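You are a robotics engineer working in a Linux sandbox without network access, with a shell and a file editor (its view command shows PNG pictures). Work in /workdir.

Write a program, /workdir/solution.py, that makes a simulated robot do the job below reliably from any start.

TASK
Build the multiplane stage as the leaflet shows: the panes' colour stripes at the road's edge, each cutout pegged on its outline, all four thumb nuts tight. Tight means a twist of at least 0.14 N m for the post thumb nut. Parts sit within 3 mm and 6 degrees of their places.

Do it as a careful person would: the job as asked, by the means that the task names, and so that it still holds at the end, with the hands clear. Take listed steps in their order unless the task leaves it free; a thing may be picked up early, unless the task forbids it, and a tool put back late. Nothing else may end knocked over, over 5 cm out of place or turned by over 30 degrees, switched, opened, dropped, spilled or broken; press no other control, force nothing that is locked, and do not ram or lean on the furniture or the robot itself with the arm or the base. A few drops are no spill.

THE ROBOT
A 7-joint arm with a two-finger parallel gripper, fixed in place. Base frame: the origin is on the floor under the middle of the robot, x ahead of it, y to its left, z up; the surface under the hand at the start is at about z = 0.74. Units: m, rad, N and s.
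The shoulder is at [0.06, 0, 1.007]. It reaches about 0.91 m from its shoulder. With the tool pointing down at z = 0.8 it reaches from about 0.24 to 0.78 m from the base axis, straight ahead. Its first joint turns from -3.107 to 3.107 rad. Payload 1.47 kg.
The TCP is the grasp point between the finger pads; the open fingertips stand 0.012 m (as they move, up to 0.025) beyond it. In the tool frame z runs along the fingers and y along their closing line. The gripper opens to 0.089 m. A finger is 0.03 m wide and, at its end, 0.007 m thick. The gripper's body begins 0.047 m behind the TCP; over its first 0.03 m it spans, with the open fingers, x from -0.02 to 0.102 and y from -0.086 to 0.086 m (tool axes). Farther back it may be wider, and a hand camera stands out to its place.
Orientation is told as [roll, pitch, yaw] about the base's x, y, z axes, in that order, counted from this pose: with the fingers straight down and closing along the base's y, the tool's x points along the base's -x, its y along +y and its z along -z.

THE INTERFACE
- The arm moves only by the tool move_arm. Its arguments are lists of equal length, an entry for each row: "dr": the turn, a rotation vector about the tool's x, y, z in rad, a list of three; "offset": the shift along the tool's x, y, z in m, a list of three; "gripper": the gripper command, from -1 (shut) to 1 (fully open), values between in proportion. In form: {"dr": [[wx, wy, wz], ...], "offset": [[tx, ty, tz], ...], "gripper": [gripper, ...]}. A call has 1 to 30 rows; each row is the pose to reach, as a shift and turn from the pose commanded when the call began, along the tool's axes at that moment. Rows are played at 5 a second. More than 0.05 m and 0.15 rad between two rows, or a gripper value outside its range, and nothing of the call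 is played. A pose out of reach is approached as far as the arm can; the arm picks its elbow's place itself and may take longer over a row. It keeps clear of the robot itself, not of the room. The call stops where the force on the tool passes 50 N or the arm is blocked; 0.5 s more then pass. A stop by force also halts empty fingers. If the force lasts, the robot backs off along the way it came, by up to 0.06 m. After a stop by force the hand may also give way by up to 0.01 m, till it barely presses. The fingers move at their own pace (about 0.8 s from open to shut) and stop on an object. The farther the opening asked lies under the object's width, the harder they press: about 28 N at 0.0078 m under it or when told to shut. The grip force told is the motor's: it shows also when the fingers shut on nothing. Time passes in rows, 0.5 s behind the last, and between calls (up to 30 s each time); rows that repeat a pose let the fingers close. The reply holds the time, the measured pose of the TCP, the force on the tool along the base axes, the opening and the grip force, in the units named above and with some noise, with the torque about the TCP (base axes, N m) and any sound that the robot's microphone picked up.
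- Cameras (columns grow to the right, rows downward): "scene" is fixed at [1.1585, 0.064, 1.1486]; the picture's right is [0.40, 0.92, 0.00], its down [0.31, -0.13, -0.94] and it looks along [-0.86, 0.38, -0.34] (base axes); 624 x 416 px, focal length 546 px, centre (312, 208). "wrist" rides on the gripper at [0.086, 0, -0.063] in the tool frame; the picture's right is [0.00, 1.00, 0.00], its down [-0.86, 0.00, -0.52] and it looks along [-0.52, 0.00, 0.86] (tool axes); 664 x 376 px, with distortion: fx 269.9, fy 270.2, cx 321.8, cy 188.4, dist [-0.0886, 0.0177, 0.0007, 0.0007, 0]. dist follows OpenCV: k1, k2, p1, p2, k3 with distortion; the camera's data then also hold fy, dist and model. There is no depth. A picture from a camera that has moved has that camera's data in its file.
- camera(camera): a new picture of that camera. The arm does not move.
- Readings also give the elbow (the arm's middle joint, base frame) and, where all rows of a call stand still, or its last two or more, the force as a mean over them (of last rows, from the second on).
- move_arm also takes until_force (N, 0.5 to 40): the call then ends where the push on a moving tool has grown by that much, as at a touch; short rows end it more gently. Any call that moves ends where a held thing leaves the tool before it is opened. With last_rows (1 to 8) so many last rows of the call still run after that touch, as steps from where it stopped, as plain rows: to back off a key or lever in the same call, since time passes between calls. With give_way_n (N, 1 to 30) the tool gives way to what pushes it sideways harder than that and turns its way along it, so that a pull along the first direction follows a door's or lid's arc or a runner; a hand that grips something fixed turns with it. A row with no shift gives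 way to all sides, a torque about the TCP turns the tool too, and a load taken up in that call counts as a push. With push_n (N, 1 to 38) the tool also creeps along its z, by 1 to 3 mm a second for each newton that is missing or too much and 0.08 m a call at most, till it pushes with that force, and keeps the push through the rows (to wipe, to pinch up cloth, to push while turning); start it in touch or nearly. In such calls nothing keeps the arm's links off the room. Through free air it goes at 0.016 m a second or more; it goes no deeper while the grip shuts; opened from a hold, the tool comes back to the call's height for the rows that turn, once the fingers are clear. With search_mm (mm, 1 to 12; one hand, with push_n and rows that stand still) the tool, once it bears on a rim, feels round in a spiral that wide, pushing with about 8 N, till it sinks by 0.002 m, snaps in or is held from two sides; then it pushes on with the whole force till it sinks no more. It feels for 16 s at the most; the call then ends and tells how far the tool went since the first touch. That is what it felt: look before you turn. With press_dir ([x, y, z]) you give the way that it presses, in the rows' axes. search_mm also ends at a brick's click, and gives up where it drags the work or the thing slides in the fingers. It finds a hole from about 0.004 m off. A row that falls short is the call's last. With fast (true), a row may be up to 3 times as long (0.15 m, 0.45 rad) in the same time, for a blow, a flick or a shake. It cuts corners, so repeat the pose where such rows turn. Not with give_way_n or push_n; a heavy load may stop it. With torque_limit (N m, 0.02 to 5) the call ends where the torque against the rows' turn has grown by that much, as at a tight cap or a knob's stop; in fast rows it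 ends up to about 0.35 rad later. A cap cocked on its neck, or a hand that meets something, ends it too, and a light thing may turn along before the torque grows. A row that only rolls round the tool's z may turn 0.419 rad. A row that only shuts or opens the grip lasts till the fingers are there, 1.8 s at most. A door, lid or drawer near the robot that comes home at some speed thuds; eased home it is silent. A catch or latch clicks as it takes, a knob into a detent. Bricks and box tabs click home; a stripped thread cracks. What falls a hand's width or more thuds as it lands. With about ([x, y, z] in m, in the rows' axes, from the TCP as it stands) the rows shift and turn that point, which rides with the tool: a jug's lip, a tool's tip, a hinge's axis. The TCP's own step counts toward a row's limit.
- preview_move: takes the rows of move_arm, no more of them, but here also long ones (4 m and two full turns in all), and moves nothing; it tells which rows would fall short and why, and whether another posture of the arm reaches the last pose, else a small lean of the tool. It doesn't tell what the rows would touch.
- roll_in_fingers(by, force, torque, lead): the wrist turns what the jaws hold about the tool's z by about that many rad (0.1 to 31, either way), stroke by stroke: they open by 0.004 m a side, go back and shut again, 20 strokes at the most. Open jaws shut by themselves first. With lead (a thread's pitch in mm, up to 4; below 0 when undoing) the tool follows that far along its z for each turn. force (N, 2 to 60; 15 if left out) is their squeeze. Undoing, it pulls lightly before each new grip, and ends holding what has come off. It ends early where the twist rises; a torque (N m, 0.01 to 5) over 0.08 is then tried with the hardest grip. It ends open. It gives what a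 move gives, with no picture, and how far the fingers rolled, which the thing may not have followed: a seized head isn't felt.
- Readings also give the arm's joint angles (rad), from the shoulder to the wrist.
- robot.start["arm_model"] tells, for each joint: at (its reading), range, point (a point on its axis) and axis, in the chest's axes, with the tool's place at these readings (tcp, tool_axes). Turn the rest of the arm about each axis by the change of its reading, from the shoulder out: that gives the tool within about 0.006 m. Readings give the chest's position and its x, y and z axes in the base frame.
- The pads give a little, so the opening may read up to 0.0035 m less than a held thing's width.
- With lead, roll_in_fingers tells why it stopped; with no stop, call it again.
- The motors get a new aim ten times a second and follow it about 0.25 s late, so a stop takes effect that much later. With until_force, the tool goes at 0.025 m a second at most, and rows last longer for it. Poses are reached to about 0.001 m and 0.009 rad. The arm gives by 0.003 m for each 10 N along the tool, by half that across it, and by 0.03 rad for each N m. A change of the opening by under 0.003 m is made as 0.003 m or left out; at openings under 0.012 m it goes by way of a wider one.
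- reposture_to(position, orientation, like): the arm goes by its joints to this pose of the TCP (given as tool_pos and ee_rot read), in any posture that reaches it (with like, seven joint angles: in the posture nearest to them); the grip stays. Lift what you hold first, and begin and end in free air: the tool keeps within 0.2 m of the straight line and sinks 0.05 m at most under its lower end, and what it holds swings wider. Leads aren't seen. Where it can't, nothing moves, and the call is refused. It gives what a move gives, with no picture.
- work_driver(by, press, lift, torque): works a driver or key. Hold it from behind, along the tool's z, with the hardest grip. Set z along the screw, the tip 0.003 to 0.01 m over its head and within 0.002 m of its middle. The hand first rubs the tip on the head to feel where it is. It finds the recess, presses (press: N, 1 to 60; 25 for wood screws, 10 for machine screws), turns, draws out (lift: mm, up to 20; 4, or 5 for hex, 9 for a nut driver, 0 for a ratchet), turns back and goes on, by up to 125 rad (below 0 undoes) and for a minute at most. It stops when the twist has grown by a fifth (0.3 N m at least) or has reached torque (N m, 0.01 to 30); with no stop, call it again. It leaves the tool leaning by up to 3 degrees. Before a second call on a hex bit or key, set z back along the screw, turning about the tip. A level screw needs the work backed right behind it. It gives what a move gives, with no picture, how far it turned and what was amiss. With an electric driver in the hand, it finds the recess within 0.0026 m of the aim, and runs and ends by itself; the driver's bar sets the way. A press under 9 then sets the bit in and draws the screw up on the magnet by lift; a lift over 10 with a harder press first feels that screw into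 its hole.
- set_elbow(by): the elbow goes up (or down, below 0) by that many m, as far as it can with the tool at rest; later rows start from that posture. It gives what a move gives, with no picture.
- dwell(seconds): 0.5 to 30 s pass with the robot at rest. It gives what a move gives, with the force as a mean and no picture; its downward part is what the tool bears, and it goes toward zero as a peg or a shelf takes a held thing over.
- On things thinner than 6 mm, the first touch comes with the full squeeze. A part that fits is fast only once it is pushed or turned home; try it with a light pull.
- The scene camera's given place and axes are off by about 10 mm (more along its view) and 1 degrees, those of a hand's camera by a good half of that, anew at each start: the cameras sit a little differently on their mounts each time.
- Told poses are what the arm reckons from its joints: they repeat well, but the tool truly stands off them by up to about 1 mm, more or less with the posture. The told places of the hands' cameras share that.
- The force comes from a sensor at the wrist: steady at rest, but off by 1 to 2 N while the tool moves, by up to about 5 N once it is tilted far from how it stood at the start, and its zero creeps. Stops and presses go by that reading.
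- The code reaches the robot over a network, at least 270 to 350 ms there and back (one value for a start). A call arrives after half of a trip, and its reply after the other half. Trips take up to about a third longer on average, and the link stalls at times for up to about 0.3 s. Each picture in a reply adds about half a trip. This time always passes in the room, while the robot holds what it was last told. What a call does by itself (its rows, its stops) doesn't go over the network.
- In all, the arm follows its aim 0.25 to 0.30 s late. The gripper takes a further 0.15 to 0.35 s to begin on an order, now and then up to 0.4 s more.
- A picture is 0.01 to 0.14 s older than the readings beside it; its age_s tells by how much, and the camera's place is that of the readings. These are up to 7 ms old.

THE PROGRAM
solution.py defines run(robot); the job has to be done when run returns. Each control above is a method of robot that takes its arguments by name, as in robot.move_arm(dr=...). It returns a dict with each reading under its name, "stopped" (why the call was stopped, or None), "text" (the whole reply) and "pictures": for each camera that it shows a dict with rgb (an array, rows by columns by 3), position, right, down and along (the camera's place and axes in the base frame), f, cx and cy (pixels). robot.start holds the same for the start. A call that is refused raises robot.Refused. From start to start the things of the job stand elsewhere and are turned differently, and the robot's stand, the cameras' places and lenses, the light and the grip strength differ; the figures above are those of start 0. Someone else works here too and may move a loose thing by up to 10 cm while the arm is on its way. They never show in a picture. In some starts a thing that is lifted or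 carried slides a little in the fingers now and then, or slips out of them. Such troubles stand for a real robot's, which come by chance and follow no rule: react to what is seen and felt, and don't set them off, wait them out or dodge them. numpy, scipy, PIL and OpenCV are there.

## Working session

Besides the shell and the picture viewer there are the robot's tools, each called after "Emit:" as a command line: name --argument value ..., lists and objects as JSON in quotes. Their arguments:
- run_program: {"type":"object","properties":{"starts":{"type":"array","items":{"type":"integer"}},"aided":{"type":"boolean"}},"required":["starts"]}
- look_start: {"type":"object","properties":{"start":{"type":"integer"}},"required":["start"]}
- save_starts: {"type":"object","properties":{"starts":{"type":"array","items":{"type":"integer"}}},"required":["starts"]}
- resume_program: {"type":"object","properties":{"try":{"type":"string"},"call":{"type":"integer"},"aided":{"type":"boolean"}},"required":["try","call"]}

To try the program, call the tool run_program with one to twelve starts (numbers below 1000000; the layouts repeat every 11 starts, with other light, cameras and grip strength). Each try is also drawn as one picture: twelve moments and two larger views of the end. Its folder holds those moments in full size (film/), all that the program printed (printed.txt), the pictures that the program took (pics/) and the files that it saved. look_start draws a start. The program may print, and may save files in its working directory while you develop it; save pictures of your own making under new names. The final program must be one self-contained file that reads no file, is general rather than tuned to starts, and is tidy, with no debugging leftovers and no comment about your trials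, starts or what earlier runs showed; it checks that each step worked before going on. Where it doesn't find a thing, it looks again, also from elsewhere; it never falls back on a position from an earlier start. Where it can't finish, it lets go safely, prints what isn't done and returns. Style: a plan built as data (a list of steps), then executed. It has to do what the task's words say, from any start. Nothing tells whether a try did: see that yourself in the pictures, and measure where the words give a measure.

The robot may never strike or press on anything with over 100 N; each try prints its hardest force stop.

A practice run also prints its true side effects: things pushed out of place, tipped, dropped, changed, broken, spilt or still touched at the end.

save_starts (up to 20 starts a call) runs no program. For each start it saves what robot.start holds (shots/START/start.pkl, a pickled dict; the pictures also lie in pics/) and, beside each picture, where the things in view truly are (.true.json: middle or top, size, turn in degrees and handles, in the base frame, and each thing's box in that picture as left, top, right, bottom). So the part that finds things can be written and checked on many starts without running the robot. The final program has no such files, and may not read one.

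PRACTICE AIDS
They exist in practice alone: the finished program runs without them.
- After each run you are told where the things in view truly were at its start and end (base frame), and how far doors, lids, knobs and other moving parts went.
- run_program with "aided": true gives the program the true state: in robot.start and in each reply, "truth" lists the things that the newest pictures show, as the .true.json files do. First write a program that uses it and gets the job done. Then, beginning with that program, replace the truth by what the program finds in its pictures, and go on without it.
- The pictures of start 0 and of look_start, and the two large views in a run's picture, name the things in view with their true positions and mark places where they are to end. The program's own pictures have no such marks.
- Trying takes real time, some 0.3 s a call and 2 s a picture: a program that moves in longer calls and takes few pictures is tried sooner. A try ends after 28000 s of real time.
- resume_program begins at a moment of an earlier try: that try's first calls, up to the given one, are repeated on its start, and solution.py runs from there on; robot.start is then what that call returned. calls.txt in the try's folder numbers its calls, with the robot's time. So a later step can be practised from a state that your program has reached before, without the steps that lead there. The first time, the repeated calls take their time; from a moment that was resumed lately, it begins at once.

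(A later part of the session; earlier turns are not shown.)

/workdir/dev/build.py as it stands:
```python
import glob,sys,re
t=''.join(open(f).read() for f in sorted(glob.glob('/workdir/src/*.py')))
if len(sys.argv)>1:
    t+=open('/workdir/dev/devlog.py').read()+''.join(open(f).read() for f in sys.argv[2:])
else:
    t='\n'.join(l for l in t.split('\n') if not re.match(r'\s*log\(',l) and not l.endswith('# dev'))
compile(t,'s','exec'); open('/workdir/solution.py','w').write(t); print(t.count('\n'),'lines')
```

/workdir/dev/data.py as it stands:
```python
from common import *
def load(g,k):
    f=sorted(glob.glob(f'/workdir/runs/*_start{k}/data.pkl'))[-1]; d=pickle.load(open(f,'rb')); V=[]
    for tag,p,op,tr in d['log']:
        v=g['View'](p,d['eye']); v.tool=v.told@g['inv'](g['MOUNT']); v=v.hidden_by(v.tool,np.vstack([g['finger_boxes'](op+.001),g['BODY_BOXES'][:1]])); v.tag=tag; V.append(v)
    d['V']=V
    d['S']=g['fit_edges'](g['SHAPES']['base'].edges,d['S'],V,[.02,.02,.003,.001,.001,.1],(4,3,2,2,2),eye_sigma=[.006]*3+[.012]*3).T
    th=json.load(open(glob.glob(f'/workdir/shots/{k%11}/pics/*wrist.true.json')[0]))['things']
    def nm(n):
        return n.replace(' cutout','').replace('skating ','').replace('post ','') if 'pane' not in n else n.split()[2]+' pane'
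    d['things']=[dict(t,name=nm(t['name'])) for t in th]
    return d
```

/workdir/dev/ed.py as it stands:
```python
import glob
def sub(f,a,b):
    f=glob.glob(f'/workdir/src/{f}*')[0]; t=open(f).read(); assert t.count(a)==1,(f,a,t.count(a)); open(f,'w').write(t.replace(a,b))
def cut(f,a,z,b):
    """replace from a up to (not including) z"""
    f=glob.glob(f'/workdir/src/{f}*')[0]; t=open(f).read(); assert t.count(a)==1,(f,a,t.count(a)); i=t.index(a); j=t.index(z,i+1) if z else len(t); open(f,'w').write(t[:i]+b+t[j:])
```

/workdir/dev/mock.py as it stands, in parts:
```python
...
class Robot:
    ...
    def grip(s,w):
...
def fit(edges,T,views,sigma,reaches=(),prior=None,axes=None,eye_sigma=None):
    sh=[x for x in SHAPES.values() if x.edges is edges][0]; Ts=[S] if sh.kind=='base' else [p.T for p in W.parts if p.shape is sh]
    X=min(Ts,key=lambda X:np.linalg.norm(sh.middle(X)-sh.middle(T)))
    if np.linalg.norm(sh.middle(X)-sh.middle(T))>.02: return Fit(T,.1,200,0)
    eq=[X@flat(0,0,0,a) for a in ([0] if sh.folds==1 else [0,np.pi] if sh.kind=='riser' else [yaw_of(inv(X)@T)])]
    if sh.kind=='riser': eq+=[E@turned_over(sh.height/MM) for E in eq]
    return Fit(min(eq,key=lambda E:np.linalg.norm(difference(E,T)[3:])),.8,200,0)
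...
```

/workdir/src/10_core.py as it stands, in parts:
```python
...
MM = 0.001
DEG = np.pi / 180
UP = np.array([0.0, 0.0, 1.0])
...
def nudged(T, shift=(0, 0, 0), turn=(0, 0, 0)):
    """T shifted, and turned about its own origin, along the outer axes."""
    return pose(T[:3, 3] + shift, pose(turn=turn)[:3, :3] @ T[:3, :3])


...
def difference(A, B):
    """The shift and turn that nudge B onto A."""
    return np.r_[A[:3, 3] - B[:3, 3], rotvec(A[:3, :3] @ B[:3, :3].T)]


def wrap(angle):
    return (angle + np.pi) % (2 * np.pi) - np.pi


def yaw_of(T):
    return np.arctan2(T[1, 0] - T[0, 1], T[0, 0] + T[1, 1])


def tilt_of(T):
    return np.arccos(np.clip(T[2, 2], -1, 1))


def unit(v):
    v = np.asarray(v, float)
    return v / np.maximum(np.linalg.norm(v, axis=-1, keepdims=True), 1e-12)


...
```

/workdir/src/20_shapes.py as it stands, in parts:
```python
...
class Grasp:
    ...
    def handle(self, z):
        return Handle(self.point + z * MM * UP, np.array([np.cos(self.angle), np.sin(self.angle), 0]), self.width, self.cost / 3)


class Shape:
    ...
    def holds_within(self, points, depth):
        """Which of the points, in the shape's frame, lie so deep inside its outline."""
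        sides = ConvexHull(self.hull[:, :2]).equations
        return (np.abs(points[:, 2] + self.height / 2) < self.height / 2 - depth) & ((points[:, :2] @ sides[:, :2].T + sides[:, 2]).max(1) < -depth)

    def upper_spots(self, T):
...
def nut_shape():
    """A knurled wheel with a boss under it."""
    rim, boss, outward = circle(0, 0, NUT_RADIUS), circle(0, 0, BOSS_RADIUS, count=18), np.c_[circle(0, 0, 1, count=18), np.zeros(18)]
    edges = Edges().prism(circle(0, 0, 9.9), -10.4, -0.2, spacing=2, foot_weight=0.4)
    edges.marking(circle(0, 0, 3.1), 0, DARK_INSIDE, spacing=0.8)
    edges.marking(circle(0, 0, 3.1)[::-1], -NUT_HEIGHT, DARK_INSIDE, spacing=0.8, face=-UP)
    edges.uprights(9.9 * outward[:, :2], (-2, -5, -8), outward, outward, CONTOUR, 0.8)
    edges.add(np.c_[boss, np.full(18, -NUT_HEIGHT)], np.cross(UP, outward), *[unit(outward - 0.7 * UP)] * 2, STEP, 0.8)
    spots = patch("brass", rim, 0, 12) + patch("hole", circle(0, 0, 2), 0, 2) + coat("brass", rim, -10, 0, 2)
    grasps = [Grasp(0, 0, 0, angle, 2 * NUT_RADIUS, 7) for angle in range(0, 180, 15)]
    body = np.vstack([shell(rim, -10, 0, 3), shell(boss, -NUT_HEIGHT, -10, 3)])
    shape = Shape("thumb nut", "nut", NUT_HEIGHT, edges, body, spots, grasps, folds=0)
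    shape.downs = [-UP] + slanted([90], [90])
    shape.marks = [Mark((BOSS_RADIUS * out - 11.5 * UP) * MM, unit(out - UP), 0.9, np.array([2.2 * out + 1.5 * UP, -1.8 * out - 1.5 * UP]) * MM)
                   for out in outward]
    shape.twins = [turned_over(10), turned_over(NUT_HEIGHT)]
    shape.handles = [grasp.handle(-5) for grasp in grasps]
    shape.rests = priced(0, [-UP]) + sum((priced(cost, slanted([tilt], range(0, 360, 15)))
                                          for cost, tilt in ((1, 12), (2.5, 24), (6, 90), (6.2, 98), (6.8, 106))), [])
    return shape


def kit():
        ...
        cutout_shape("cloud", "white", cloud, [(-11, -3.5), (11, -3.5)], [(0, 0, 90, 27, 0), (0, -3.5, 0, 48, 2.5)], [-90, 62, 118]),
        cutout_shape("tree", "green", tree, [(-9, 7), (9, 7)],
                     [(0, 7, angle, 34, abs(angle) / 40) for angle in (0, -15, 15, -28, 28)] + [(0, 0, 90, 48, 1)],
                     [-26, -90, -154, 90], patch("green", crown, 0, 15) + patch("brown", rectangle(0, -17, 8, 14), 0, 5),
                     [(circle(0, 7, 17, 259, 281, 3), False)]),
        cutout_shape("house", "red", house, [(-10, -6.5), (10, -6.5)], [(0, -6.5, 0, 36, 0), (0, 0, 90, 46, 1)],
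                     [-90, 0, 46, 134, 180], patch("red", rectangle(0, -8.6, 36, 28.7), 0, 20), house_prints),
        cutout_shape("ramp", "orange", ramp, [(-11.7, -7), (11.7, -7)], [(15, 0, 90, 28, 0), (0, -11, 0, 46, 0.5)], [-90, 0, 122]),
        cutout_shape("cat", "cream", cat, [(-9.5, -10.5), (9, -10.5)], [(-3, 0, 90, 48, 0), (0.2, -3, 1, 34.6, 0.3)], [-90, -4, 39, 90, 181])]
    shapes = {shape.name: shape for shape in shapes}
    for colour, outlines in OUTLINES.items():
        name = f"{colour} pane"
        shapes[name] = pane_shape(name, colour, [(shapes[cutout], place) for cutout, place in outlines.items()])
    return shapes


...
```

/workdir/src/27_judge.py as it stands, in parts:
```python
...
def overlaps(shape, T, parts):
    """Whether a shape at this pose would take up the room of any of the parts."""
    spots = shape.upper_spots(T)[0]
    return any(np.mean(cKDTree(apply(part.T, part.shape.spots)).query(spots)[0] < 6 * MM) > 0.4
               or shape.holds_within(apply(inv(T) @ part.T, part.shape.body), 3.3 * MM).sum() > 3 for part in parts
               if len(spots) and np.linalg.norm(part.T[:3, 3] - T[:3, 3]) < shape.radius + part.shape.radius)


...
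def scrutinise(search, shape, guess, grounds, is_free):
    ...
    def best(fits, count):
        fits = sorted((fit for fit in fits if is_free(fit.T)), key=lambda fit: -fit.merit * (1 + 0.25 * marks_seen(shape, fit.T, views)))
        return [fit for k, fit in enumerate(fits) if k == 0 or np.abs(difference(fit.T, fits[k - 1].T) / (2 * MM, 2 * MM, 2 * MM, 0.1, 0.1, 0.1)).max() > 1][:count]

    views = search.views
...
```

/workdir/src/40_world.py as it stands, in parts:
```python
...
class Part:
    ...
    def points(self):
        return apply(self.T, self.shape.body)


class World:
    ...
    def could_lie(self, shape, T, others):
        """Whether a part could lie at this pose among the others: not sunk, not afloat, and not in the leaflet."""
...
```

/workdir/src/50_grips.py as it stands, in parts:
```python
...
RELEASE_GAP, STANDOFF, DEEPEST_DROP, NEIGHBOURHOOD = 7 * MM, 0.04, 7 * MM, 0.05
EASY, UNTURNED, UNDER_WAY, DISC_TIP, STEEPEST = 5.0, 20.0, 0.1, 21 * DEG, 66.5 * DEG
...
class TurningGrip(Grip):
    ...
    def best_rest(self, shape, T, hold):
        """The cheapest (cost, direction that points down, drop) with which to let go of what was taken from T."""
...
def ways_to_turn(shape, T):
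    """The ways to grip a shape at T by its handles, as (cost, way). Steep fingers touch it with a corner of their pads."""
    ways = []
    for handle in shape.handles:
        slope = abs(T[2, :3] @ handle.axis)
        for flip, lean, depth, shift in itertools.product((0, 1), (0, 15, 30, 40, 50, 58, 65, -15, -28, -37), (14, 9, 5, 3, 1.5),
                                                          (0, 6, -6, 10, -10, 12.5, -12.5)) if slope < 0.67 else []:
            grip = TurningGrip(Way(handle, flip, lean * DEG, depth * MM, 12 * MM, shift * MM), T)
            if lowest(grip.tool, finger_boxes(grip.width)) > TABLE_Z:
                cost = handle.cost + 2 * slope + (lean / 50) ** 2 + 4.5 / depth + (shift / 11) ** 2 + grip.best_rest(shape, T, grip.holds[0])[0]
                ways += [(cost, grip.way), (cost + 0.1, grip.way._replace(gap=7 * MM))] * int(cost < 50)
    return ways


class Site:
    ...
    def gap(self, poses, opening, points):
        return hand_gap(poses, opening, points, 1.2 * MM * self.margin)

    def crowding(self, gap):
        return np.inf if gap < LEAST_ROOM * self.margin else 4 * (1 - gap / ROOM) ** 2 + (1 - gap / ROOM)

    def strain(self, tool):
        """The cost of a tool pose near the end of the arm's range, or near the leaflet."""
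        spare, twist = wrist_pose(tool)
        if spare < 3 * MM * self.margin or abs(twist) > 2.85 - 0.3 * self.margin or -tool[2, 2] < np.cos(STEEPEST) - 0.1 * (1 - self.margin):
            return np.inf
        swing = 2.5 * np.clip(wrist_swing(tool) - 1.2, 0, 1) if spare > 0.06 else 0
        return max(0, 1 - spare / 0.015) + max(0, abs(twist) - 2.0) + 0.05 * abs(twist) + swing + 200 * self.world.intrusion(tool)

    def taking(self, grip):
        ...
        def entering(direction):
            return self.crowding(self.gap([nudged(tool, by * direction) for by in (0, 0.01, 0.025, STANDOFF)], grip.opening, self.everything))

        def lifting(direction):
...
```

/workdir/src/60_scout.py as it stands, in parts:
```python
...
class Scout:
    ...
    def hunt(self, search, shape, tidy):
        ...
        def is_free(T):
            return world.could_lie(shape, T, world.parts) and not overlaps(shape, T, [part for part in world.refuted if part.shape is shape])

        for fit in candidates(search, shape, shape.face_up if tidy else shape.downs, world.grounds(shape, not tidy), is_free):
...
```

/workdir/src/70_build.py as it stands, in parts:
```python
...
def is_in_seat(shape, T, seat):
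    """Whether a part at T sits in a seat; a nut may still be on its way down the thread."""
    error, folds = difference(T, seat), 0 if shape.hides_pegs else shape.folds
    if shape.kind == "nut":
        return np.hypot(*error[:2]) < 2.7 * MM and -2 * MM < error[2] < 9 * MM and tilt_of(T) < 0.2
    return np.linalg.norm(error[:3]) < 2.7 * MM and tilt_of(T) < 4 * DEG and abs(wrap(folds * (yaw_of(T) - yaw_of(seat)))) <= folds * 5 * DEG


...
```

```bash
cd /workdir/dev; cat > e4.py <<'EOF'
from ed import *
sub('20','''        return (np.abs(points[:, 2] + self.height / 2) < self.height / 2 - depth) & ((points[:, :2] @ sides[:, :2].T + sides[:, 2]).max(1) < -depth)
''','''        between_faces = np.abs(points[:, 2] + self.height / 2) < self.height / 2 - depth
        return between_faces & ((points[:, :2] @ sides[:, :2].T + sides[:, 2]).max(1) < -depth)
''')
sub('20','''unit(out - UP), 0.9, np.array([2.2 * out + 1.5 * UP, -1.8 * out - 1.5 * UP]) * MM)
                   for out in outward]''','''unit(out - UP), 0.9,
                        np.array([2.2 * out + 1.5 * UP, -1.8 * out - 1.5 * UP]) * MM) for out in outward]''')
sub('20','''(0.2, -3, 1, 34.6, 0.3)], [-90, -4, 39, 90, 181])]''','''(0.2, -3, 1, 34.6, 0.3)],
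                     [-90, -4, 39, 90, 181])]''')
sub('27','''        return [fit for k, fit in enumerate(fits) if k == 0 or np.abs(difference(fit.T, fits[k - 1].T) / (2 * MM, 2 * MM, 2 * MM, 0.1, 0.1, 0.1)).max() > 1][:count]
''','''        alike = (2 * MM,) * 3 + (0.1,) * 3
        return [fit for k, fit in enumerate(fits) if k == 0 or (np.abs(difference(fit.T, fits[k - 1].T)) > alike).any()][:count]
''')
sub('50','''                cost = handle.cost + 2 * slope + (lean / 50) ** 2 + 4.5 / depth + (shift / 11) ** 2 + grip.best_rest(shape, T, grip.holds[0])[0]
''','''                cost = (handle.cost + 2 * slope + (lean / 50) ** 2 + 4.5 / depth + (shift / 11) ** 2
                        + grip.best_rest(shape, T, grip.holds[0])[0])
''')
sub('50','''        if spare < 3 * MM * self.margin or abs(twist) > 2.85 - 0.3 * self.margin or -tool[2, 2] < np.cos(STEEPEST) - 0.1 * (1 - self.margin):
''','''        too_steep = -tool[2, 2] < np.cos(STEEPEST) - 0.1 * (1 - self.margin)
        if spare < 3 * MM * self.margin or abs(twist) > 2.85 - 0.3 * self.margin or too_steep:
''')
sub('50','''            return self.crowding(self.gap([nudged(tool, by * direction) for by in (0, 0.01, 0.025, STANDOFF)], grip.opening, self.everything))
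''','''            way_in = [nudged(tool, by * direction) for by in (0, 0.01, 0.025, STANDOFF)]
            return self.crowding(self.gap(way_in, grip.opening, self.everything))
''')
sub('60','''            return world.could_lie(shape, T, world.parts) and not overlaps(shape, T, [part for part in world.refuted if part.shape is shape])
''','''            refuted = [part for part in world.refuted if part.shape is shape]
            return world.could_lie(shape, T, world.parts) and not overlaps(shape, T, refuted)
''')
sub('70','''    return np.linalg.norm(error[:3]) < 2.7 * MM and tilt_of(T) < 4 * DEG and abs(wrap(folds * (yaw_of(T) - yaw_of(seat)))) <= folds * 5 * DEG
''','''    aligned = abs(wrap(folds * (yaw_of(T) - yaw_of(seat)))) <= folds * 5 * DEG
    return aligned and np.linalg.norm(error[:3]) < 2.7 * MM and tilt_of(T) < 4 * DEG
''')
EOF
python e4.py; cd ..; python dev/build.py dev; export OMP_NUM_THREADS=1; cd dev; (timeout 500 python mock.py 3 11 0.2 > ../tmp/mock_a.txt 2>&1 &) ; timeout 500 python mock.py 5 12 0.2 > ../tmp/mock_b.txt 2>&1; sleep 45; cd ..; tail -n 14 tmp/mock_a.txt | cut -c1-260; echo ------; tail -n 14 tmp/mock_b.txt | cut -c1-260; pgrep -fa mock.py
```

```text
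2322 lines
Traceback (most recent call last):
  File "/workdir/src/60_scout.py", line 118, in find_stage
    if self.calibrate(T, views + [view], (16, 16, 12, 12, 8, 6, 4, 3, 2, 2, 2)):
       ~~~~~~~~~~~~~~^^^^^^^^^^^^^^^^^^^^^^^^^^^^^^^^^^^^^^^^^^^^^^^^^^^^^^^^^^
  File "/workdir/src/60_scout.py", line 124, in calibrate
    fit = fit_edges(SHAPES["base"].edges, T, views, (0.02, 0.02, 3 * MM, 0.001, 0.001, 0.1), reaches,
  File "/workdir/dev/mock.py", line 100, in fit
    return Fit(min(eq,key=lambda E:np.linalg.norm(difference(E,T)[3:])),.8,200,0)
TypeError: Fit.__init__() takes 4 positional arguments but 5 were given
L 3 seed 11    drops 0 hits {}
------
Traceback (most recent call last):
  File "/workdir/src/60_scout.py", line 118, in find_stage
    if self.calibrate(T, views + [view], (16, 16, 12, 12, 8, 6, 4, 3, 2, 2, 2)):
       ~~~~~~~~~~~~~~^^^^^^^^^^^^^^^^^^^^^^^^^^^^^^^^^^^^^^^^^^^^^^^^^^^^^^^^^^
  File "/workdir/src/60_scout.py", line 124, in calibrate
    fit = fit_edges(SHAPES["base"].edges, T, views, (0.02, 0.02, 3 * MM, 0.001, 0.001, 0.1), reaches,
  File "/workdir/dev/mock.py", line 100, in fit
    return Fit(min(eq,key=lambda E:np.linalg.norm(difference(E,T)[3:])),.8,200,0)
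TypeError: Fit.__init__() takes 4 positional arguments but 5 were given
L 5 seed 12    drops 0 hits {}
```

```bash
cd /workdir/dev; grep -n "Fit(" mock.py | cut -c1-200; sed -i 's/,\.8,200,0)/,.8,200)/' mock.py; sed -i -E 's/(Fit\([^()]*,[0-9.]+,[0-9]+),0\)/\1)/' mock.py; grep -n "Fit(" mock.py | cut -c1-200;  export OMP_NUM_THREADS=1; (timeout 500 python mock.py 3 11 0.2 > ../tmp/mock_a.txt 2>&1 &) ; timeout 500 python mock.py 5 12 0.2 > ../tmp/mock_b.txt 2>&1; sleep 45; cd ..; tail -n 14 tmp/mock_a.txt | cut -c1-260; echo ------; tail -n 14 tmp/mock_b.txt | cut -c1-260; pgrep -fa mock.py
```

```text
97:    if np.linalg.norm(sh.middle(X)-sh.middle(T))>.02: return Fit(T,.1,200,0)
100:    return Fit(min(eq,key=lambda E:np.linalg.norm(difference(E,T)[3:])),.8,200,0)
97:    if np.linalg.norm(sh.middle(X)-sh.middle(T))>.02: return Fit(T,.1,200)
100:    return Fit(min(eq,key=lambda E:np.linalg.norm(difference(E,T)[3:])),.8,200)
L 3 seed 11 At the tall riser: the thumb nut slipped out of the fingers.
At the cloud: the cloud slipped out of the fingers.
At the thumb nut: the thumb nut slipped out of the fingers.
At the thumb nut: the thumb nut slipped out of the fingers.
The stage is built and its four nuts are tight.
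t 1702 cpu 157 troubles ['the thumb nut slipped out of the fingers', 'the cloud slipped out of the fingers', 'the thumb nut slipped out of the fingers', 'the thumb nut slipped out of the fingers']
   drops 4 hits {'cloud': 3}
------
L 5 seed 12 At the tall riser: the thumb nut slipped out of the fingers.
At the tall riser: the thumb nut slipped out of the fingers.
At the green pane: the green pane slipped out of the fingers.
At the tree: the tree slipped out of the fingers.
The stage is built and its four nuts are tight.
t 1568 cpu 175 troubles ['the thumb nut slipped out of the fingers', 'the thumb nut slipped out of the fingers', 'the green pane slipped out of the fingers', 'the tree slipped out of the fingers']
   drops 4 hits {}
```

```bash
cd /workdir; python dev/build.py; python tmp/unused.py; cp solution.py tmp/solution_v1.py; md5sum solution.py
```

```text
2239 lines
undefined set()
139 0
700d712eeb06a2552bbb7195d5878743  solution.py
```

Emit:
run_program --starts '[1000,1001,1002,1003,1004,1005,1006,1007,1008,1009,1010,1011]' --aided false

```text
start 1000: the program ran to its end; ended at 1619 s after 632 calls; force stops 0; side effects: none; picture: runs/028_start1000/film.png
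truly, at the start (base frame, m): tall riser middle [0.535, 0.37, 0.764], turned 0.0 degrees; tall riser middle [0.655, 0.37, 0.764], turned 0.0 degrees; pane with blue grips middle [0.605, 0.535, 0.765], turned 0.0 degrees; cloud cutout middle [0.425, 0.396, 0.758], turned 0.0 degrees; sun cutout middle [0.255, 0.277, 0.751], turned 62.0 degrees; medium riser middle [0.495, 0.37, 0.761], turned 0.0 degrees; medium riser middle [0.615, 0.37, 0.761], turned 0.0 degrees; pane with green grips middle [0.095, 0.365, 0.765], turned 0.0 degrees; house cutout middle [0.338, 0.294, 0.756], turned -116.0 degrees; tree cutout middle [0.255, 0.395, 0.758], turned 0.0 degrees; low riser middle [0.575, 0.37, 0.758], turned 0.0 degrees; low riser middle [0.741, 0.399, 0.755], turned -154.0 degrees; pane with purple grips middle [0.057, 0.548, 0.763], turned -84.0 degrees; skating cat cutout middle [0.426, 0.323, 0.758], turned 0.0 degrees; ramp cutout middle [0.339, 0.396, 0.758], turned 0.0 degrees; post thumb nut middle [0.233, 0.482, 0.755], turned 0.0 degrees
truly, at the end (base frame, m): tall riser middle [0.424, 0.52, 0.774], turned 0.0 degrees; tall riser middle [0.276, 0.519, 0.774], turned 0.0 degrees; pane with blue grips middle [0.35, 0.521, 0.797], turned 0.0 degrees; cloud cutout middle [0.319, 0.552, 0.793], turned -1.0 degrees; sun cutout middle [0.386, 0.554, 0.793], turned 178.0 degrees; medium riser middle [0.424, 0.52, 0.804], turned 0.0 degrees; medium riser middle [0.276, 0.52, 0.804], turned 0.0 degrees; pane with green grips middle [0.351, 0.52, 0.824], turned 0.0 degrees; house cutout middle [0.313, 0.523, 0.82], turned 0.0 degrees; tree cutout middle [0.39, 0.52, 0.82], turned 0.0 degrees; low riser middle [0.425, 0.52, 0.828], turned 0.0 degrees; low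 riser middle [0.742, 0.398, 0.753], turned 168.0 degrees; pane with purple grips middle [0.057, 0.548, 0.763], turned -84.0 degrees; skating cat cutout middle [0.426, 0.323, 0.758], turned 0.0 degrees; ramp cutout middle [0.339, 0.396, 0.758], turned 0.0 degrees; post thumb nut middle [0.207, 0.506, 0.755], turned -82.0 degrees
At the low riser: the low riser slipped out of the fingers.
At the low riser: the arm fell short.
At the low riser: the arm fell short.
At the low riser: the arm fell short.
At the low riser: the arm fell short.
At the low riser: the low riser lies otherwise than it seemed.
At the low riser: the low riser isn't where it was.
At the low riser: the arm fell short.
At the low riser: the arm fell short.
At the low riser: the arm fell short.
Stopped, because the arm fell short. Not done: low riser, purple pane, ramp, cat, thumb nut, thumb nut, thumb nut, thumb nut.
The hand could not be taken clear: the arm fell short.

start 1001: the program ran to its end; ended at 2114 s after 1031 calls; force stops 0; side effects: none; picture: runs/028_start1001/film.png
truly, at the start (base frame, m): tall riser middle [0.503, 0.392, 0.764], turned 9.0 degrees; tall riser middle [0.605, 0.37, 0.764], turned 0.0 degrees; pane with blue grips middle [0.555, 0.535, 0.765], turned 0.0 degrees; cloud cutout middle [0.357, 0.393, 0.758], turned 93.0 degrees; sun cutout middle [0.205, 0.323, 0.758], turned 0.0 degrees; medium riser middle [0.419, 0.34, 0.761], turned 175.0 degrees; medium riser middle [0.565, 0.37, 0.761], turned 0.0 degrees; pane with green grips middle [0.049, 0.344, 0.765], turned 170.0 degrees; house cutout middle [0.29, 0.323, 0.758], turned 0.0 degrees; tree cutout middle [0.205, 0.395, 0.758], turned 0.0 degrees; low riser middle [0.721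, 0.486, 0.749], turned -28.0 degrees; low riser middle [0.645, 0.37, 0.758], turned 0.0 degrees; pane with purple grips middle [0.045, 0.535, 0.765], turned 0.0 degrees; skating cat cutout middle [0.376, 0.323, 0.758], turned 0.0 degrees; ramp cutout middle [0.289, 0.396, 0.758], turned 0.0 degrees; post thumb nut middle [0.184, 0.449, 0.755], turned -58.0 degrees
truly, at the end (base frame, m): tall riser middle [0.375, 0.518, 0.774], turned 0.0 degrees; pane with blue grips middle [0.3, 0.518, 0.797], turned 0.0 degrees; cloud cutout middle [0.27, 0.55, 0.793], turned 0.0 degrees; sun cutout middle [0.336, 0.551, 0.793], turned 0.0 degrees; medium riser middle [0.227, 0.519, 0.804], turned 180.0 degrees; medium riser middle [0.375, 0.519, 0.804], turned 0.0 degrees; pane with green grips middle [0.3, 0.519, 0.824], turned 0.0 degrees; house cutout middle [0.262, 0.522, 0.82], turned 1.0 degrees; tree cutout middle [0.34, 0.519, 0.82], turned 0.0 degrees; low riser middle [0.227, 0.519, 0.827], turned 0.0 degrees; low riser middle [0.375, 0.519, 0.828], turned 0.0 degrees; pane with purple grips middle [0.302, 0.518, 0.845], turned 0.0 degrees; skating cat cutout middle [0.286, 0.5, 0.84], turned 0.0 degrees; ramp cutout middle [0.332, 0.483, 0.841], turned 0.0 degrees; post thumb nut middle [0.227, 0.568, 0.846], turned 71.0 degrees; post thumb nut middle [0.227, 0.472, 0.846], turned 52.0 degrees
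At the tall riser: the thumb nut slipped out of the fingers.
At the tall riser: the thumb nut slipped out of the fingers.
At the cloud: the cloud isn't where it was.
At the cloud: the cloud was not gripped as meant.
The stage is built and its four nuts are tight.

start 1002: the program ran to its end; ended at 3697 s after 1309 calls; force stops 0; side effects: none; picture: runs/028_start1002/film.png
truly, at the start (base frame, m): tall riser middle [0.704, 0.038, 0.764], turned -46.0 degrees; tall riser middle [0.78, -0.111, 0.755], turned 173.0 degrees; pane with blue grips middle [0.806, 0.163, 0.765], turned -45.0 degrees; cloud cutout middle [0.581, 0.192, 0.758], turned -45.0 degrees; sun cutout middle [0.388, 0.247, 0.756], turned -34.0 degrees; medium riser middle [0.612, 0.124, 0.761], turned -45.0 degrees; medium riser middle [0.901, 0.011, 0.752], turned -40.0 degrees; pane with green grips middle [0.292, 0.449, 0.765], turned -35.0 degrees; house cutout middle [0.465, 0.214, 0.758], turned 140.0 degrees; tree cutout middle [0.44, 0.307, 0.757], turned 158.0 degrees; low riser middle [0.633, 0.043, 0.758], turned -29.0 degrees; low riser middle [0.753, -0.018, 0.758], turned -45.0 degrees; pane with purple grips middle [0.445, 0.523, 0.765], turned -45.0 degrees; skating cat cutout middle [0.529, 0.14, 0.758], turned -45.0 degrees; ramp cutout middle [0.52, 0.252, 0.758], turned -45.0 degrees; post thumb nut middle [0.439, 0.395, 0.755], turned 22.0 degrees
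truly, at the end (base frame, m): tall riser middle [0.667, 0.28, 0.774], turned -45.0 degrees; tall riser middle [0.562, 0.384, 0.774], turned -45.0 degrees; pane with blue grips middle [0.616, 0.333, 0.797], turned -45.0 degrees; cloud cutout middle [0.616, 0.376, 0.793], turned -45.0 degrees; sun cutout middle [0.665, 0.331, 0.793], turned -44.0 degrees; medium riser middle [0.668, 0.28, 0.804], turned -45.0 degrees; medium riser middle [0.594, 0.249, 0.793], turned 45.0 degrees; pane with green grips middle [0.292, 0.449, 0.765], turned -35.0 degrees; house cutout middle [0.464, 0.245, 0.755], turned 9.0 degrees; tree cutout middle [0.44, 0.307, 0.757], turned 158.0 degrees; low riser middle [0.633, 0.043, 0.758], turned -29.0 degrees; low riser middle [0.753, -0.018, 0.758], turned -45.0 degrees; pane with purple grips middle [0.445, 0.523, 0.765], turned -45.0 degrees; skating cat cutout middle [0.529, 0.14, 0.758], turned -45.0 degrees; ramp cutout middle [0.52, 0.252, 0.758], turned -45.0 degrees; post thumb nut middle [0.439, 0.395, 0.755], turned 22.0 degrees
At the tall riser: the tall riser isn't where it was.
At the medium riser: the medium riser isn't where it was set down.
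At the medium riser: no medium riser was found.
At the medium riser: no medium riser was found.
At the medium riser: no medium riser was found.
At the medium riser: no medium riser was found.
At the medium riser: no medium riser was found.
At the medium riser: no medium riser was found.
At the medium riser: no medium riser was found.
At the medium riser: no medium riser was found.
At the medium riser: no medium riser was found.
Stopped, because no medium riser was found. Not done: medium riser, green pane, tree, house, low riser, low riser, purple pane, ramp, cat, thumb nut, thumb nut, thumb nut, thumb nut.

start 1003: the program ran to its end; ended at 3889 s after 1397 calls; force stops 0; side effects: none; picture: runs/028_start1003/film.png
truly, at the start (base frame, m): tall riser middle [0.635, 0.37, 0.764], turned 0.0 degrees; tall riser middle [0.755, 0.37, 0.764], turned 0.0 degrees; pane with blue grips middle [0.744, 0.545, 0.765], turned 173.0 degrees; cloud cutout middle [0.525, 0.396, 0.758], turned 0.0 degrees; sun cutout middle [0.306, 0.27, 0.751], turned 101.0 degrees; medium riser middle [0.595, 0.37, 0.761], turned 0.0 degrees; medium riser middle [0.715, 0.37, 0.761], turned 0.0 degrees; pane with green grips middle [0.195, 0.365, 0.765], turned 0.0 degrees; house cutout middle [0.442, 0.282, 0.754], turned -29.0 degrees; tree cutout middle [0.355, 0.395, 0.758], turned 0.0 degrees; low riser middle [0.675, 0.37, 0.758], turned 0.0 degrees; low riser middle [0.862, 0.346, 0.754], turned -98.0 degrees; pane with purple grips middle [0.121, 0.582, 0.763], turned 76.0 degrees; skating cat cutout middle [0.526, 0.323, 0.758], turned 0.0 degrees; ramp cutout middle [0.439, 0.396, 0.758], turned 0.0 degrees; post thumb nut middle [0.296, 0.481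, 0.755], turned -111.0 degrees
truly, at the end (base frame, m): tall riser middle [0.524, 0.519, 0.774], turned 0.0 degrees; tall riser middle [0.376, 0.52, 0.774], turned 0.0 degrees; pane with blue grips middle [0.449, 0.52, 0.797], turned 0.0 degrees; cloud cutout middle [0.42, 0.551, 0.793], turned 0.0 degrees; medium riser middle [0.524, 0.52, 0.804], turned 0.0 degrees; medium riser middle [0.376, 0.52, 0.804], turned 0.0 degrees; pane with green grips middle [0.45, 0.519, 0.824], turned 0.0 degrees; house cutout middle [0.412, 0.523, 0.82], turned 0.0 degrees; tree cutout middle [0.49, 0.519, 0.82], turned 0.0 degrees; low riser middle [0.524, 0.52, 0.828], turned 0.0 degrees; low riser middle [0.862, 0.346, 0.754], turned -98.0 degrees; pane with purple grips middle [0.121, 0.582, 0.763], turned 76.0 degrees; skating cat cutout middle [0.526, 0.323, 0.758], turned 0.0 degrees; ramp cutout middle [0.439, 0.396, 0.758], turned 0.0 degrees; post thumb nut middle [0.296, 0.481, 0.755], turned -111.0 degrees; post thumb nut middle [0.306, 0.532, 0.755], turned 172.0 degrees
At the medium riser: the medium riser slipped out of the fingers.
At the green pane: the green pane slipped out of the fingers.
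At the tree: the tree slipped out of the fingers.
At the low riser: the low riser isn't where it was.
At the low riser: the low riser lies otherwise than it seemed.
At the low riser: the low riser isn't where it was.
At the low riser: the low riser can't be gripped where it lies.
At the low riser: no low riser was found.
At the low riser: no low riser was found.
At the low riser: the low riser can't be gripped where it lies.
At the low riser: the low riser can't be gripped where it lies.
At the low riser: the arm fell short.
At the low riser: the arm fell short.
At the low riser: the arm fell short.
Stopped, because the arm fell short. Not done: low riser, purple pane, ramp, cat, thumb nut, thumb nut, thumb nut, thumb nut.

start 1004: the program ran to its end; ended at 2227 s after 1034 calls; force stops 0; side effects: none; picture: runs/028_start1004/film.png
truly, at the start (base frame, m): tall riser middle [0.535, 0.42, 0.764], turned 0.0 degrees; tall riser middle [0.655, 0.42, 0.764], turned 0.0 degrees; pane with blue grips middle [0.605, 0.585, 0.765], turned 0.0 degrees; cloud cutout middle [0.437, 0.47, 0.756], turned 139.0 degrees; sun cutout middle [0.239, 0.325, 0.748], turned 6.0 degrees; medium riser middle [0.495, 0.42, 0.761], turned 0.0 degrees; medium riser middle [0.615, 0.42, 0.761], turned 0.0 degrees; pane with green grips middle [0.095, 0.415, 0.765], turned 0.0 degrees; house cutout middle [0.308, 0.366, 0.756], turned 19.0 degrees; tree cutout middle [0.255, 0.445, 0.758], turned 0.0 degrees; low riser middle [0.575, 0.42, 0.758], turned 0.0 degrees; low riser middle [0.755, 0.439, 0.755], turned -88.0 degrees; pane with purple grips middle [0.095, 0.585, 0.765], turned 0.0 degrees; skating cat cutout middle [0.426, 0.373, 0.758], turned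 0.0 degrees; ramp cutout middle [0.339, 0.446, 0.758], turned 0.0 degrees; post thumb nut middle [0.233, 0.532, 0.755], turned 0.0 degrees
truly, at the end (base frame, m): tall riser middle [0.425, 0.569, 0.774], turned 0.0 degrees; tall riser middle [0.277, 0.57, 0.774], turned 0.0 degrees; pane with blue grips middle [0.351, 0.569, 0.797], turned -1.0 degrees; cloud cutout middle [0.326, 0.6, 0.792], turned -1.0 degrees; sun cutout middle [0.387, 0.601, 0.793], turned -1.0 degrees; medium riser middle [0.425, 0.568, 0.804], turned -1.0 degrees; medium riser middle [0.277, 0.57, 0.804], turned -1.0 degrees; pane with green grips middle [0.351, 0.569, 0.824], turned 0.0 degrees; house cutout middle [0.314, 0.574, 0.82], turned 0.0 degrees; tree cutout middle [0.391, 0.57, 0.82], turned 0.0 degrees; low riser middle [0.425, 0.568, 0.828], turned 0.0 degrees; low riser middle [0.278, 0.569, 0.827], turned 0.0 degrees; pane with purple grips middle [0.352, 0.568, 0.844], turned 0.0 degrees; skating cat cutout middle [0.336, 0.551, 0.84], turned 0.0 degrees; ramp cutout middle [0.383, 0.534, 0.84], turned 0.0 degrees; post thumb nut middle [0.425, 0.617, 0.846], turned -59.0 degrees
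At the sun: the sun slipped out of the fingers.
At the medium riser: the medium riser slipped out of the fingers.
The stage is built and its four nuts are tight.

start 1005: the program ran to its end; ended at 2980 s after 1346 calls; force stops 0; side effects: none; picture: runs/028_start1005/film.png
truly, at the start (base frame, m): tall riser middle [0.488, -0.451, 0.755], turned 119.0 degrees; tall riser middle [0.52, -0.305, 0.764], turned -90.0 degrees; pane with blue grips middle [0.685, -0.255, 0.765], turned -90.0 degrees; cloud cutout middle [0.569, -0.05, 0.755], turned -28.0 degrees; sun cutout middle [0.465, 0.066, 0.756], turned -21.0 degrees; medium riser middle [0.459, -0.141, 0.761], turned 72.0 degrees; medium riser middle [0.52, -0.265, 0.761], turned -90.0 degrees; pane with green grips middle [0.515, 0.255, 0.765], turned -90.0 degrees; house cutout middle [0.473, 0.01, 0.758], turned -90.0 degrees; tree cutout middle [0.545, 0.095, 0.758], turned -90.0 degrees; low riser middle [0.52, -0.225, 0.758], turned -90.0 degrees; low riser middle [0.461, -0.35, 0.758], turned 86.0 degrees; pane with purple grips middle [0.685, 0.255, 0.765], turned -90.0 degrees; skating cat cutout middle [0.473, -0.075, 0.758], turned -90.0 degrees; ramp cutout middle [0.546, 0.011, 0.758], turned -90.0 degrees; post thumb nut middle [0.632, 0.117, 0.755], turned -90.0 degrees
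truly, at the end (base frame, m): tall riser middle [0.67, -0.075, 0.774], turned -90.0 degrees; tall riser middle [0.669, 0.074, 0.774], turned -90.0 degrees; pane with blue grips middle [0.669, 0.0, 0.797], turned -90.0 degrees; cloud cutout middle [0.701, 0.03, 0.793], turned -90.0 degrees; sun cutout middle [0.702, -0.036, 0.793], turned -90.0 degrees; medium riser middle [0.67, -0.074, 0.804], turned 90.0 degrees; medium riser middle [0.67, 0.074, 0.804], turned -91.0 degrees; pane with green grips middle [0.669, -0.001, 0.824], turned -90.0 degrees; house cutout middle [0.672, 0.037, 0.82], turned -90.0 degrees; tree cutout middle [0.668, -0.04, 0.82], turned -89.0 degrees; low riser middle [0.67, -0.074, 0.828], turned -90.0 degrees; low riser middle [0.67, 0.074, 0.828], turned 90.0 degrees; pane with purple grips middle [0.669, -0.001, 0.845], turned -90.0 degrees; skating cat cutout middle [0.651, 0.015, 0.841], turned -90.0 degrees; ramp cutout middle [0.634, -0.032, 0.841], turned -90.0 degrees; post thumb nut middle [0.718, 0.074, 0.846], turned 51.0 degrees
At the tall riser: the thumb nut isn't where it was.
At the tall riser: the thumb nut slipped out of the fingers.
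At the tall riser: the tall riser slipped out of the fingers.
At the cloud: the cloud was not gripped as meant.
At the cloud: the cloud was not gripped as meant.
At the cloud: the cloud slipped out of the fingers.
At the medium riser: the medium riser slipped out of the fingers.
At the green pane: the green pane slipped out of the fingers.
At the thumb nut: the thumb nut slipped out of the fingers.
The stage is built and its four nuts are tight.

start 1006: the program ran to its end; ended at 2024 s after 969 calls; force stops 0; side effects: none; picture: runs/028_start1006/film.png
truly, at the start (base frame, m): tall riser middle [0.535, 0.37, 0.764], turned 0.0 degrees; tall riser middle [0.655, 0.37, 0.764], turned 0.0 degrees; pane with blue grips middle [0.605, 0.535, 0.765], turned 0.0 degrees; cloud cutout middle [0.434, 0.418, 0.757], turned -102.0 degrees; sun cutout middle [0.252, 0.295, 0.756], turned 170.0 degrees; medium riser middle [0.495, 0.37, 0.761], turned 0.0 degrees; medium riser middle [0.62, 0.394, 0.761], turned 3.0 degrees; pane with green grips middle [-0.002, 0.345, 0.762], turned -166.0 degrees; house cutout middle [0.34, 0.323, 0.758], turned 0.0 degrees; tree cutout middle [0.226, 0.362, 0.755], turned -167.0 degrees; low riser middle [0.575, 0.37, 0.758], turned 0.0 degrees; low riser middle [0.803, 0.395, 0.749], turned -151.0 degrees; pane with purple grips middle [0.095, 0.535, 0.765], turned 0.0 degrees; skating cat cutout middle [0.426, 0.323, 0.758], turned 0.0 degrees; ramp cutout middle [0.339, 0.396, 0.758], turned 0.0 degrees; post thumb nut middle [0.239, 0.493, 0.755], turned 160.0 degrees
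truly, at the end (base frame, m): tall riser middle [0.425, 0.519, 0.774], turned 0.0 degrees; tall riser middle [0.277, 0.52, 0.774], turned 0.0 degrees; pane with blue grips middle [0.35, 0.52, 0.797], turned 0.0 degrees; cloud cutout middle [0.321, 0.551, 0.793], turned 0.0 degrees; sun cutout middle [0.386, 0.552, 0.793], turned 179.0 degrees; medium riser middle [0.424, 0.521, 0.804], turned 0.0 degrees; medium riser middle [0.277, 0.52, 0.804], turned 0.0 degrees; pane with green grips middle [0.351, 0.519, 0.824], turned 0.0 degrees; house cutout middle [0.313, 0.524, 0.82], turned 0.0 degrees; tree cutout middle [0.391, 0.519, 0.82], turned 0.0 degrees; low riser middle [0.425, 0.52, 0.828], turned 0.0 degrees; low riser middle [0.277, 0.52, 0.827], turned 0.0 degrees; pane with purple grips middle [0.351, 0.52, 0.844], turned 0.0 degrees; skating cat cutout middle [0.336, 0.502, 0.84], turned 0.0 degrees; ramp cutout middle [0.382, 0.485, 0.841], turned 0.0 degrees; post thumb nut middle [0.276, 0.568, 0.846], turned -10.0 degrees
At the green pane: the arm fell short.
At the green pane: the arm fell short.
At the thumb nut: the thumb nut has something in the way of the fingers.
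The stage is built and its four nuts are tight.

start 1007: the program ran to its end; ended at 2448 s after 1199 calls; force stops 0; side effects: none; picture: runs/028_start1007/film.png
truly, at the start (base frame, m): tall riser middle [0.51, 0.507, 0.764], turned -172.0 degrees; tall riser middle [0.655, 0.37, 0.764], turned 0.0 degrees; pane with blue grips middle [0.703, 0.538, 0.762], turned 179.0 degrees; cloud cutout middle [0.425, 0.396, 0.758], turned 0.0 degrees; sun cutout middle [0.19, 0.29, 0.756], turned -30.0 degrees; medium riser middle [0.495, 0.37, 0.761], turned 0.0 degrees; medium riser middle [0.615, 0.37, 0.761], turned 0.0 degrees; pane with green grips middle [0.021, 0.394, 0.765], turned 175.0 degrees; house cutout middle [0.322, 0.271, 0.75], turned 99.0 degrees; tree cutout middle [0.21, 0.371, 0.755], turned -91.0 degrees; low riser middle [0.575, 0.37, 0.758], turned 0.0 degrees; low riser middle [0.733, 0.372, 0.756], turned -138.0 degrees; pane with purple grips middle [0.095, 0.535, 0.765], turned 0.0 degrees; skating cat cutout middle [0.426, 0.323, 0.758], turned 0.0 degrees; ramp cutout middle [0.317, 0.381, 0.757], turned -43.0 degrees; post thumb nut middle [0.221, 0.424, 0.755], turned -14.0 degrees
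truly, at the end (base frame, m): tall riser middle [0.424, 0.521, 0.774], turned -180.0 degrees; tall riser middle [0.275, 0.52, 0.774], turned 0.0 degrees; pane with blue grips middle [0.35, 0.52, 0.797], turned 0.0 degrees; cloud cutout middle [0.32, 0.552, 0.793], turned 0.0 degrees; sun cutout middle [0.385, 0.553, 0.793], turned 0.0 degrees; medium riser middle [0.423, 0.52, 0.804], turned 0.0 degrees; medium riser middle [0.275, 0.52, 0.804], turned 0.0 degrees; pane with green grips middle [0.349, 0.521, 0.824], turned 0.0 degrees; house cutout middle [0.311, 0.525, 0.82], turned 0.0 degrees; tree cutout middle [0.388, 0.521, 0.82], turned 0.0 degrees; low riser middle [0.424, 0.52, 0.828], turned 0.0 degrees; low riser middle [0.276, 0.519, 0.828], turned 0.0 degrees; pane with purple grips middle [0.35, 0.52, 0.844], turned 0.0 degrees; skating cat cutout middle [0.334, 0.503, 0.841], turned 0.0 degrees; ramp cutout middle [0.381, 0.486, 0.841], turned 0.0 degrees; post thumb nut middle [0.423, 0.569, 0.846], turned -101.0 degrees
At the thumb nut: the thumb nut would not go into its seat.
The stage is built and its four nuts are tight.

start 1008: the program ran to its end; ended at 1811 s after 912 calls; force stops 0; side effects: none; picture: runs/028_start1008/film.png
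truly, at the start (base frame, m): tall riser middle [0.485, 0.42, 0.764], turned 0.0 degrees; tall riser middle [0.751, 0.41, 0.755], turned 19.0 degrees; pane with blue grips middle [0.555, 0.585, 0.765], turned 0.0 degrees; cloud cutout middle [0.375, 0.446, 0.758], turned 0.0 degrees; sun cutout middle [0.18, 0.326, 0.751], turned 21.0 degrees; medium riser middle [0.445, 0.42, 0.761], turned 0.0 degrees; medium riser middle [0.565, 0.42, 0.761], turned 0.0 degrees; pane with green grips middle [0.025, 0.415, 0.765], turned -174.0 degrees; house cutout middle [0.276, 0.314, 0.747], turned -136.0 degrees; tree cutout middle [0.182, 0.422, 0.755], turned 120.0 degrees; low riser middle [0.525, 0.42, 0.758], turned 0.0 degrees; low riser middle [0.645, 0.42, 0.758], turned 0.0 degrees; pane with purple grips middle [0.045, 0.585, 0.765], turned 0.0 degrees; skating cat cutout middle [0.376, 0.373, 0.758], turned 0.0 degrees; ramp cutout middle [0.289, 0.446, 0.758], turned 0.0 degrees; post thumb nut middle [0.183, 0.532, 0.755], turned 0.0 degrees
truly, at the end (base frame, m): tall riser middle [0.374, 0.569, 0.774], turned 0.0 degrees; tall riser middle [0.226, 0.569, 0.774], turned 180.0 degrees; pane with blue grips middle [0.301, 0.569, 0.797], turned 0.0 degrees; cloud cutout middle [0.271, 0.6, 0.793], turned 0.0 degrees; sun cutout middle [0.337, 0.601, 0.793], turned 179.0 degrees; medium riser middle [0.375, 0.569, 0.804], turned 0.0 degrees; medium riser middle [0.227, 0.569, 0.804], turned 0.0 degrees; pane with green grips middle [0.3, 0.569, 0.824], turned -1.0 degrees; house cutout middle [0.262, 0.573, 0.82], turned -1.0 degrees; tree cutout middle [0.341, 0.568, 0.82], turned -1.0 degrees; low riser middle [0.374, 0.568, 0.828], turned 0.0 degrees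; low riser middle [0.226, 0.568, 0.828], turned 0.0 degrees; pane with purple grips middle [0.301, 0.569, 0.845], turned 0.0 degrees; skating cat cutout middle [0.286, 0.551, 0.841], turned 0.0 degrees; ramp cutout middle [0.331, 0.534, 0.841], turned 0.0 degrees; post thumb nut middle [0.374, 0.521, 0.846], turned 15.0 degrees
At the tall riser: the tall riser slipped out of the fingers.
At the tall riser: stopped in row 3: the held thing left the tool; the commanded pose is now the measured one.
The stage is built and its four nuts are tight.

start 1009: the program ran to its end; ended at 2279 s after 1119 calls; force stops 0; side effects: none; picture: runs/028_start1009/film.png
truly, at the start (base frame, m): tall riser middle [0.32, -0.485, 0.764], turned -90.0 degrees; tall riser middle [0.332, -0.755, 0.755], turned 77.0 degrees; pane with blue grips middle [0.485, -0.555, 0.765], turned -90.0 degrees; cloud cutout middle [0.347, -0.375, 0.758], turned -90.0 degrees; sun cutout middle [0.269, -0.23, 0.757], turned -105.0 degrees; medium riser middle [0.32, -0.445, 0.761], turned -90.0 degrees; medium riser middle [0.286, -0.581, 0.761], turned -70.0 degrees; pane with green grips middle [0.315, -0.045, 0.765], turned -90.0 degrees; house cutout middle [0.273, -0.29, 0.758], turned -90.0 degrees; tree cutout middle [0.368, -0.22, 0.757], turned -101.0 degrees; low riser middle [0.32, -0.525, 0.758], turned -90.0 degrees; low riser middle [0.32, -0.645, 0.758], turned -90.0 degrees; pane with purple grips middle [0.485, 0.036, 0.764], turned 92.0 degrees; skating cat cutout middle [0.273, -0.376, 0.758], turned -90.0 degrees; ramp cutout middle [0.346, -0.289, 0.758], turned -90.0 degrees; post thumb nut middle [0.432, -0.183, 0.755], turned -90.0 degrees
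truly, at the end (base frame, m): tall riser middle [0.472, -0.373, 0.774], turned -89.0 degrees; tall riser middle [0.47, -0.225, 0.774], turned 91.0 degrees; pane with blue grips middle [0.47, -0.299, 0.797], turned -89.0 degrees; cloud cutout middle [0.502, -0.268, 0.793], turned -89.0 degrees; sun cutout middle [0.504, -0.334, 0.793], turned -89.0 degrees; medium riser middle [0.472, -0.373, 0.804], turned -89.0 degrees; medium riser middle [0.47, -0.225, 0.804], turned -89.0 degrees; pane with green grips middle [0.471, -0.3, 0.824], turned -89.0 degrees; house cutout middle [0.474, -0.261, 0.82], turned -89.0 degrees; tree cutout middle [0.472, -0.339, 0.82], turned -90.0 degrees; low riser middle [0.471, -0.374, 0.828], turned -89.0 degrees; low riser middle [0.47, -0.226, 0.827], turned -89.0 degrees; pane with purple grips middle [0.47, -0.3, 0.844], turned -89.0 degrees; skating cat cutout middle [0.453, -0.285, 0.84], turned -89.0 degrees; ramp cutout middle [0.436, -0.331, 0.841], turned -89.0 degrees; post thumb nut middle [0.518, -0.225, 0.846], turned 70.0 degrees
At the tall riser: the thumb nut isn't where it was set down.
At the sun: the sun would not go into its seat.
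At the green pane: the green pane slipped out of the fingers.
The stage is built and its four nuts are tight.

start 1010: the program ran to its end; ended at 1815 s after 892 calls; force stops 0; side effects: none; picture: runs/028_start1010/film.png
truly, at the start (base frame, m): tall riser middle [0.535, 0.42, 0.764], turned 0.0 degrees; tall riser middle [0.735, 0.467, 0.762], turned 70.0 degrees; pane with blue grips middle [0.605, 0.585, 0.765], turned 0.0 degrees; cloud cutout middle [0.408, 0.466, 0.755], turned -1.0 degrees; sun cutout middle [0.248, 0.323, 0.747], turned -13.0 degrees; medium riser middle [0.479, 0.414, 0.761], turned -176.0 degrees; medium riser middle [0.615, 0.42, 0.761], turned 0.0 degrees; pane with green grips middle [0.095, 0.415, 0.765], turned 0.0 degrees; house cutout middle [0.338, 0.326, 0.752], turned -53.0 degrees; tree cutout middle [0.255, 0.445, 0.758], turned 0.0 degrees; low riser middle [0.575, 0.42, 0.758], turned 0.0 degrees; low riser middle [0.802, 0.361, 0.749], turned 119.0 degrees; pane with purple grips middle [0.095, 0.585, 0.765], turned 0.0 degrees; skating cat cutout middle [0.426, 0.373, 0.758], turned 0.0 degrees; ramp cutout middle [0.339, 0.446, 0.758], turned 0.0 degrees; post thumb nut middle [0.238, 0.501, 0.755], turned -96.0 degrees
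truly, at the end (base frame, m): tall riser middle [0.424, 0.571, 0.774], turned 0.0 degrees; tall riser middle [0.277, 0.57, 0.774], turned 180.0 degrees; pane with blue grips middle [0.35, 0.57, 0.797], turned 0.0 degrees; cloud cutout middle [0.32, 0.601, 0.793], turned 0.0 degrees; sun cutout middle [0.386, 0.603, 0.793], turned -1.0 degrees; medium riser middle [0.424, 0.57, 0.804], turned -180.0 degrees; medium riser middle [0.276, 0.57, 0.804], turned 0.0 degrees; pane with green grips middle [0.351, 0.569, 0.824], turned 0.0 degrees; house cutout middle [0.313, 0.573, 0.82], turned 0.0 degrees; tree cutout middle [0.391, 0.57, 0.82], turned 0.0 degrees; low riser middle [0.425, 0.57, 0.828], turned 0.0 degrees; low riser middle [0.277, 0.57, 0.827], turned -180.0 degrees; pane with purple grips middle [0.351, 0.569, 0.844], turned 0.0 degrees; skating cat cutout middle [0.335, 0.551, 0.84], turned 0.0 degrees; ramp cutout middle [0.382, 0.535, 0.841], turned 0.0 degrees; post thumb nut middle [0.425, 0.618, 0.846], turned -37.0 degrees
The stage is built and its four nuts are tight.

start 1011: the program ran to its end; ended at 1920 s after 941 calls; force stops 0; side effects: none; picture: runs/028_start1011/film.png
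truly, at the start (base frame, m): tall riser middle [0.535, 0.37, 0.764], turned 0.0 degrees; tall riser middle [0.655, 0.37, 0.764], turned 0.0 degrees; pane with blue grips middle [0.605, 0.535, 0.765], turned 0.0 degrees; cloud cutout middle [0.425, 0.396, 0.758], turned 0.0 degrees; sun cutout middle [0.255, 0.277, 0.751], turned 62.0 degrees; medium riser middle [0.495, 0.37, 0.761], turned 0.0 degrees; medium riser middle [0.615, 0.37, 0.761], turned 0.0 degrees; pane with green grips middle [0.095, 0.365, 0.765], turned 0.0 degrees; house cutout middle [0.338, 0.294, 0.756], turned -116.0 degrees; tree cutout middle [0.255, 0.395, 0.758], turned 0.0 degrees; low riser middle [0.575, 0.37, 0.758], turned 0.0 degrees; low riser middle [0.741, 0.399, 0.755], turned -154.0 degrees; pane with purple grips middle [0.057, 0.548, 0.763], turned -84.0 degrees; skating cat cutout middle [0.426, 0.323, 0.758], turned 0.0 degrees; ramp cutout middle [0.339, 0.396, 0.758], turned 0.0 degrees; post thumb nut middle [0.233, 0.482, 0.755], turned 0.0 degrees
truly, at the end (base frame, m): tall riser middle [0.425, 0.519, 0.774], turned 0.0 degrees; tall riser middle [0.277, 0.519, 0.774], turned 0.0 degrees; pane with blue grips middle [0.35, 0.518, 0.797], turned 0.0 degrees; cloud cutout middle [0.321, 0.549, 0.793], turned 0.0 degrees; sun cutout middle [0.385, 0.552, 0.797], turned 14.0 degrees; medium riser middle [0.424, 0.519, 0.804], turned 0.0 degrees; medium riser middle [0.277, 0.52, 0.804], turned -1.0 degrees; pane with green grips middle [0.351, 0.519, 0.824], turned 0.0 degrees; house cutout middle [0.313, 0.522, 0.82], turned 0.0 degrees; tree cutout middle [0.391, 0.519, 0.82], turned 0.0 degrees; low riser middle [0.425, 0.519, 0.828], turned 0.0 degrees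; low riser middle [0.276, 0.519, 0.828], turned -180.0 degrees; pane with purple grips middle [0.351, 0.519, 0.844], turned 0.0 degrees; skating cat cutout middle [0.336, 0.501, 0.841], turned 0.0 degrees; ramp cutout middle [0.381, 0.483, 0.841], turned 0.0 degrees; post thumb nut middle [0.424, 0.471, 0.846], turned 148.0 degrees
At the low riser: the low riser slipped out of the fingers.
The stage is built and its four nuts are tight.
```

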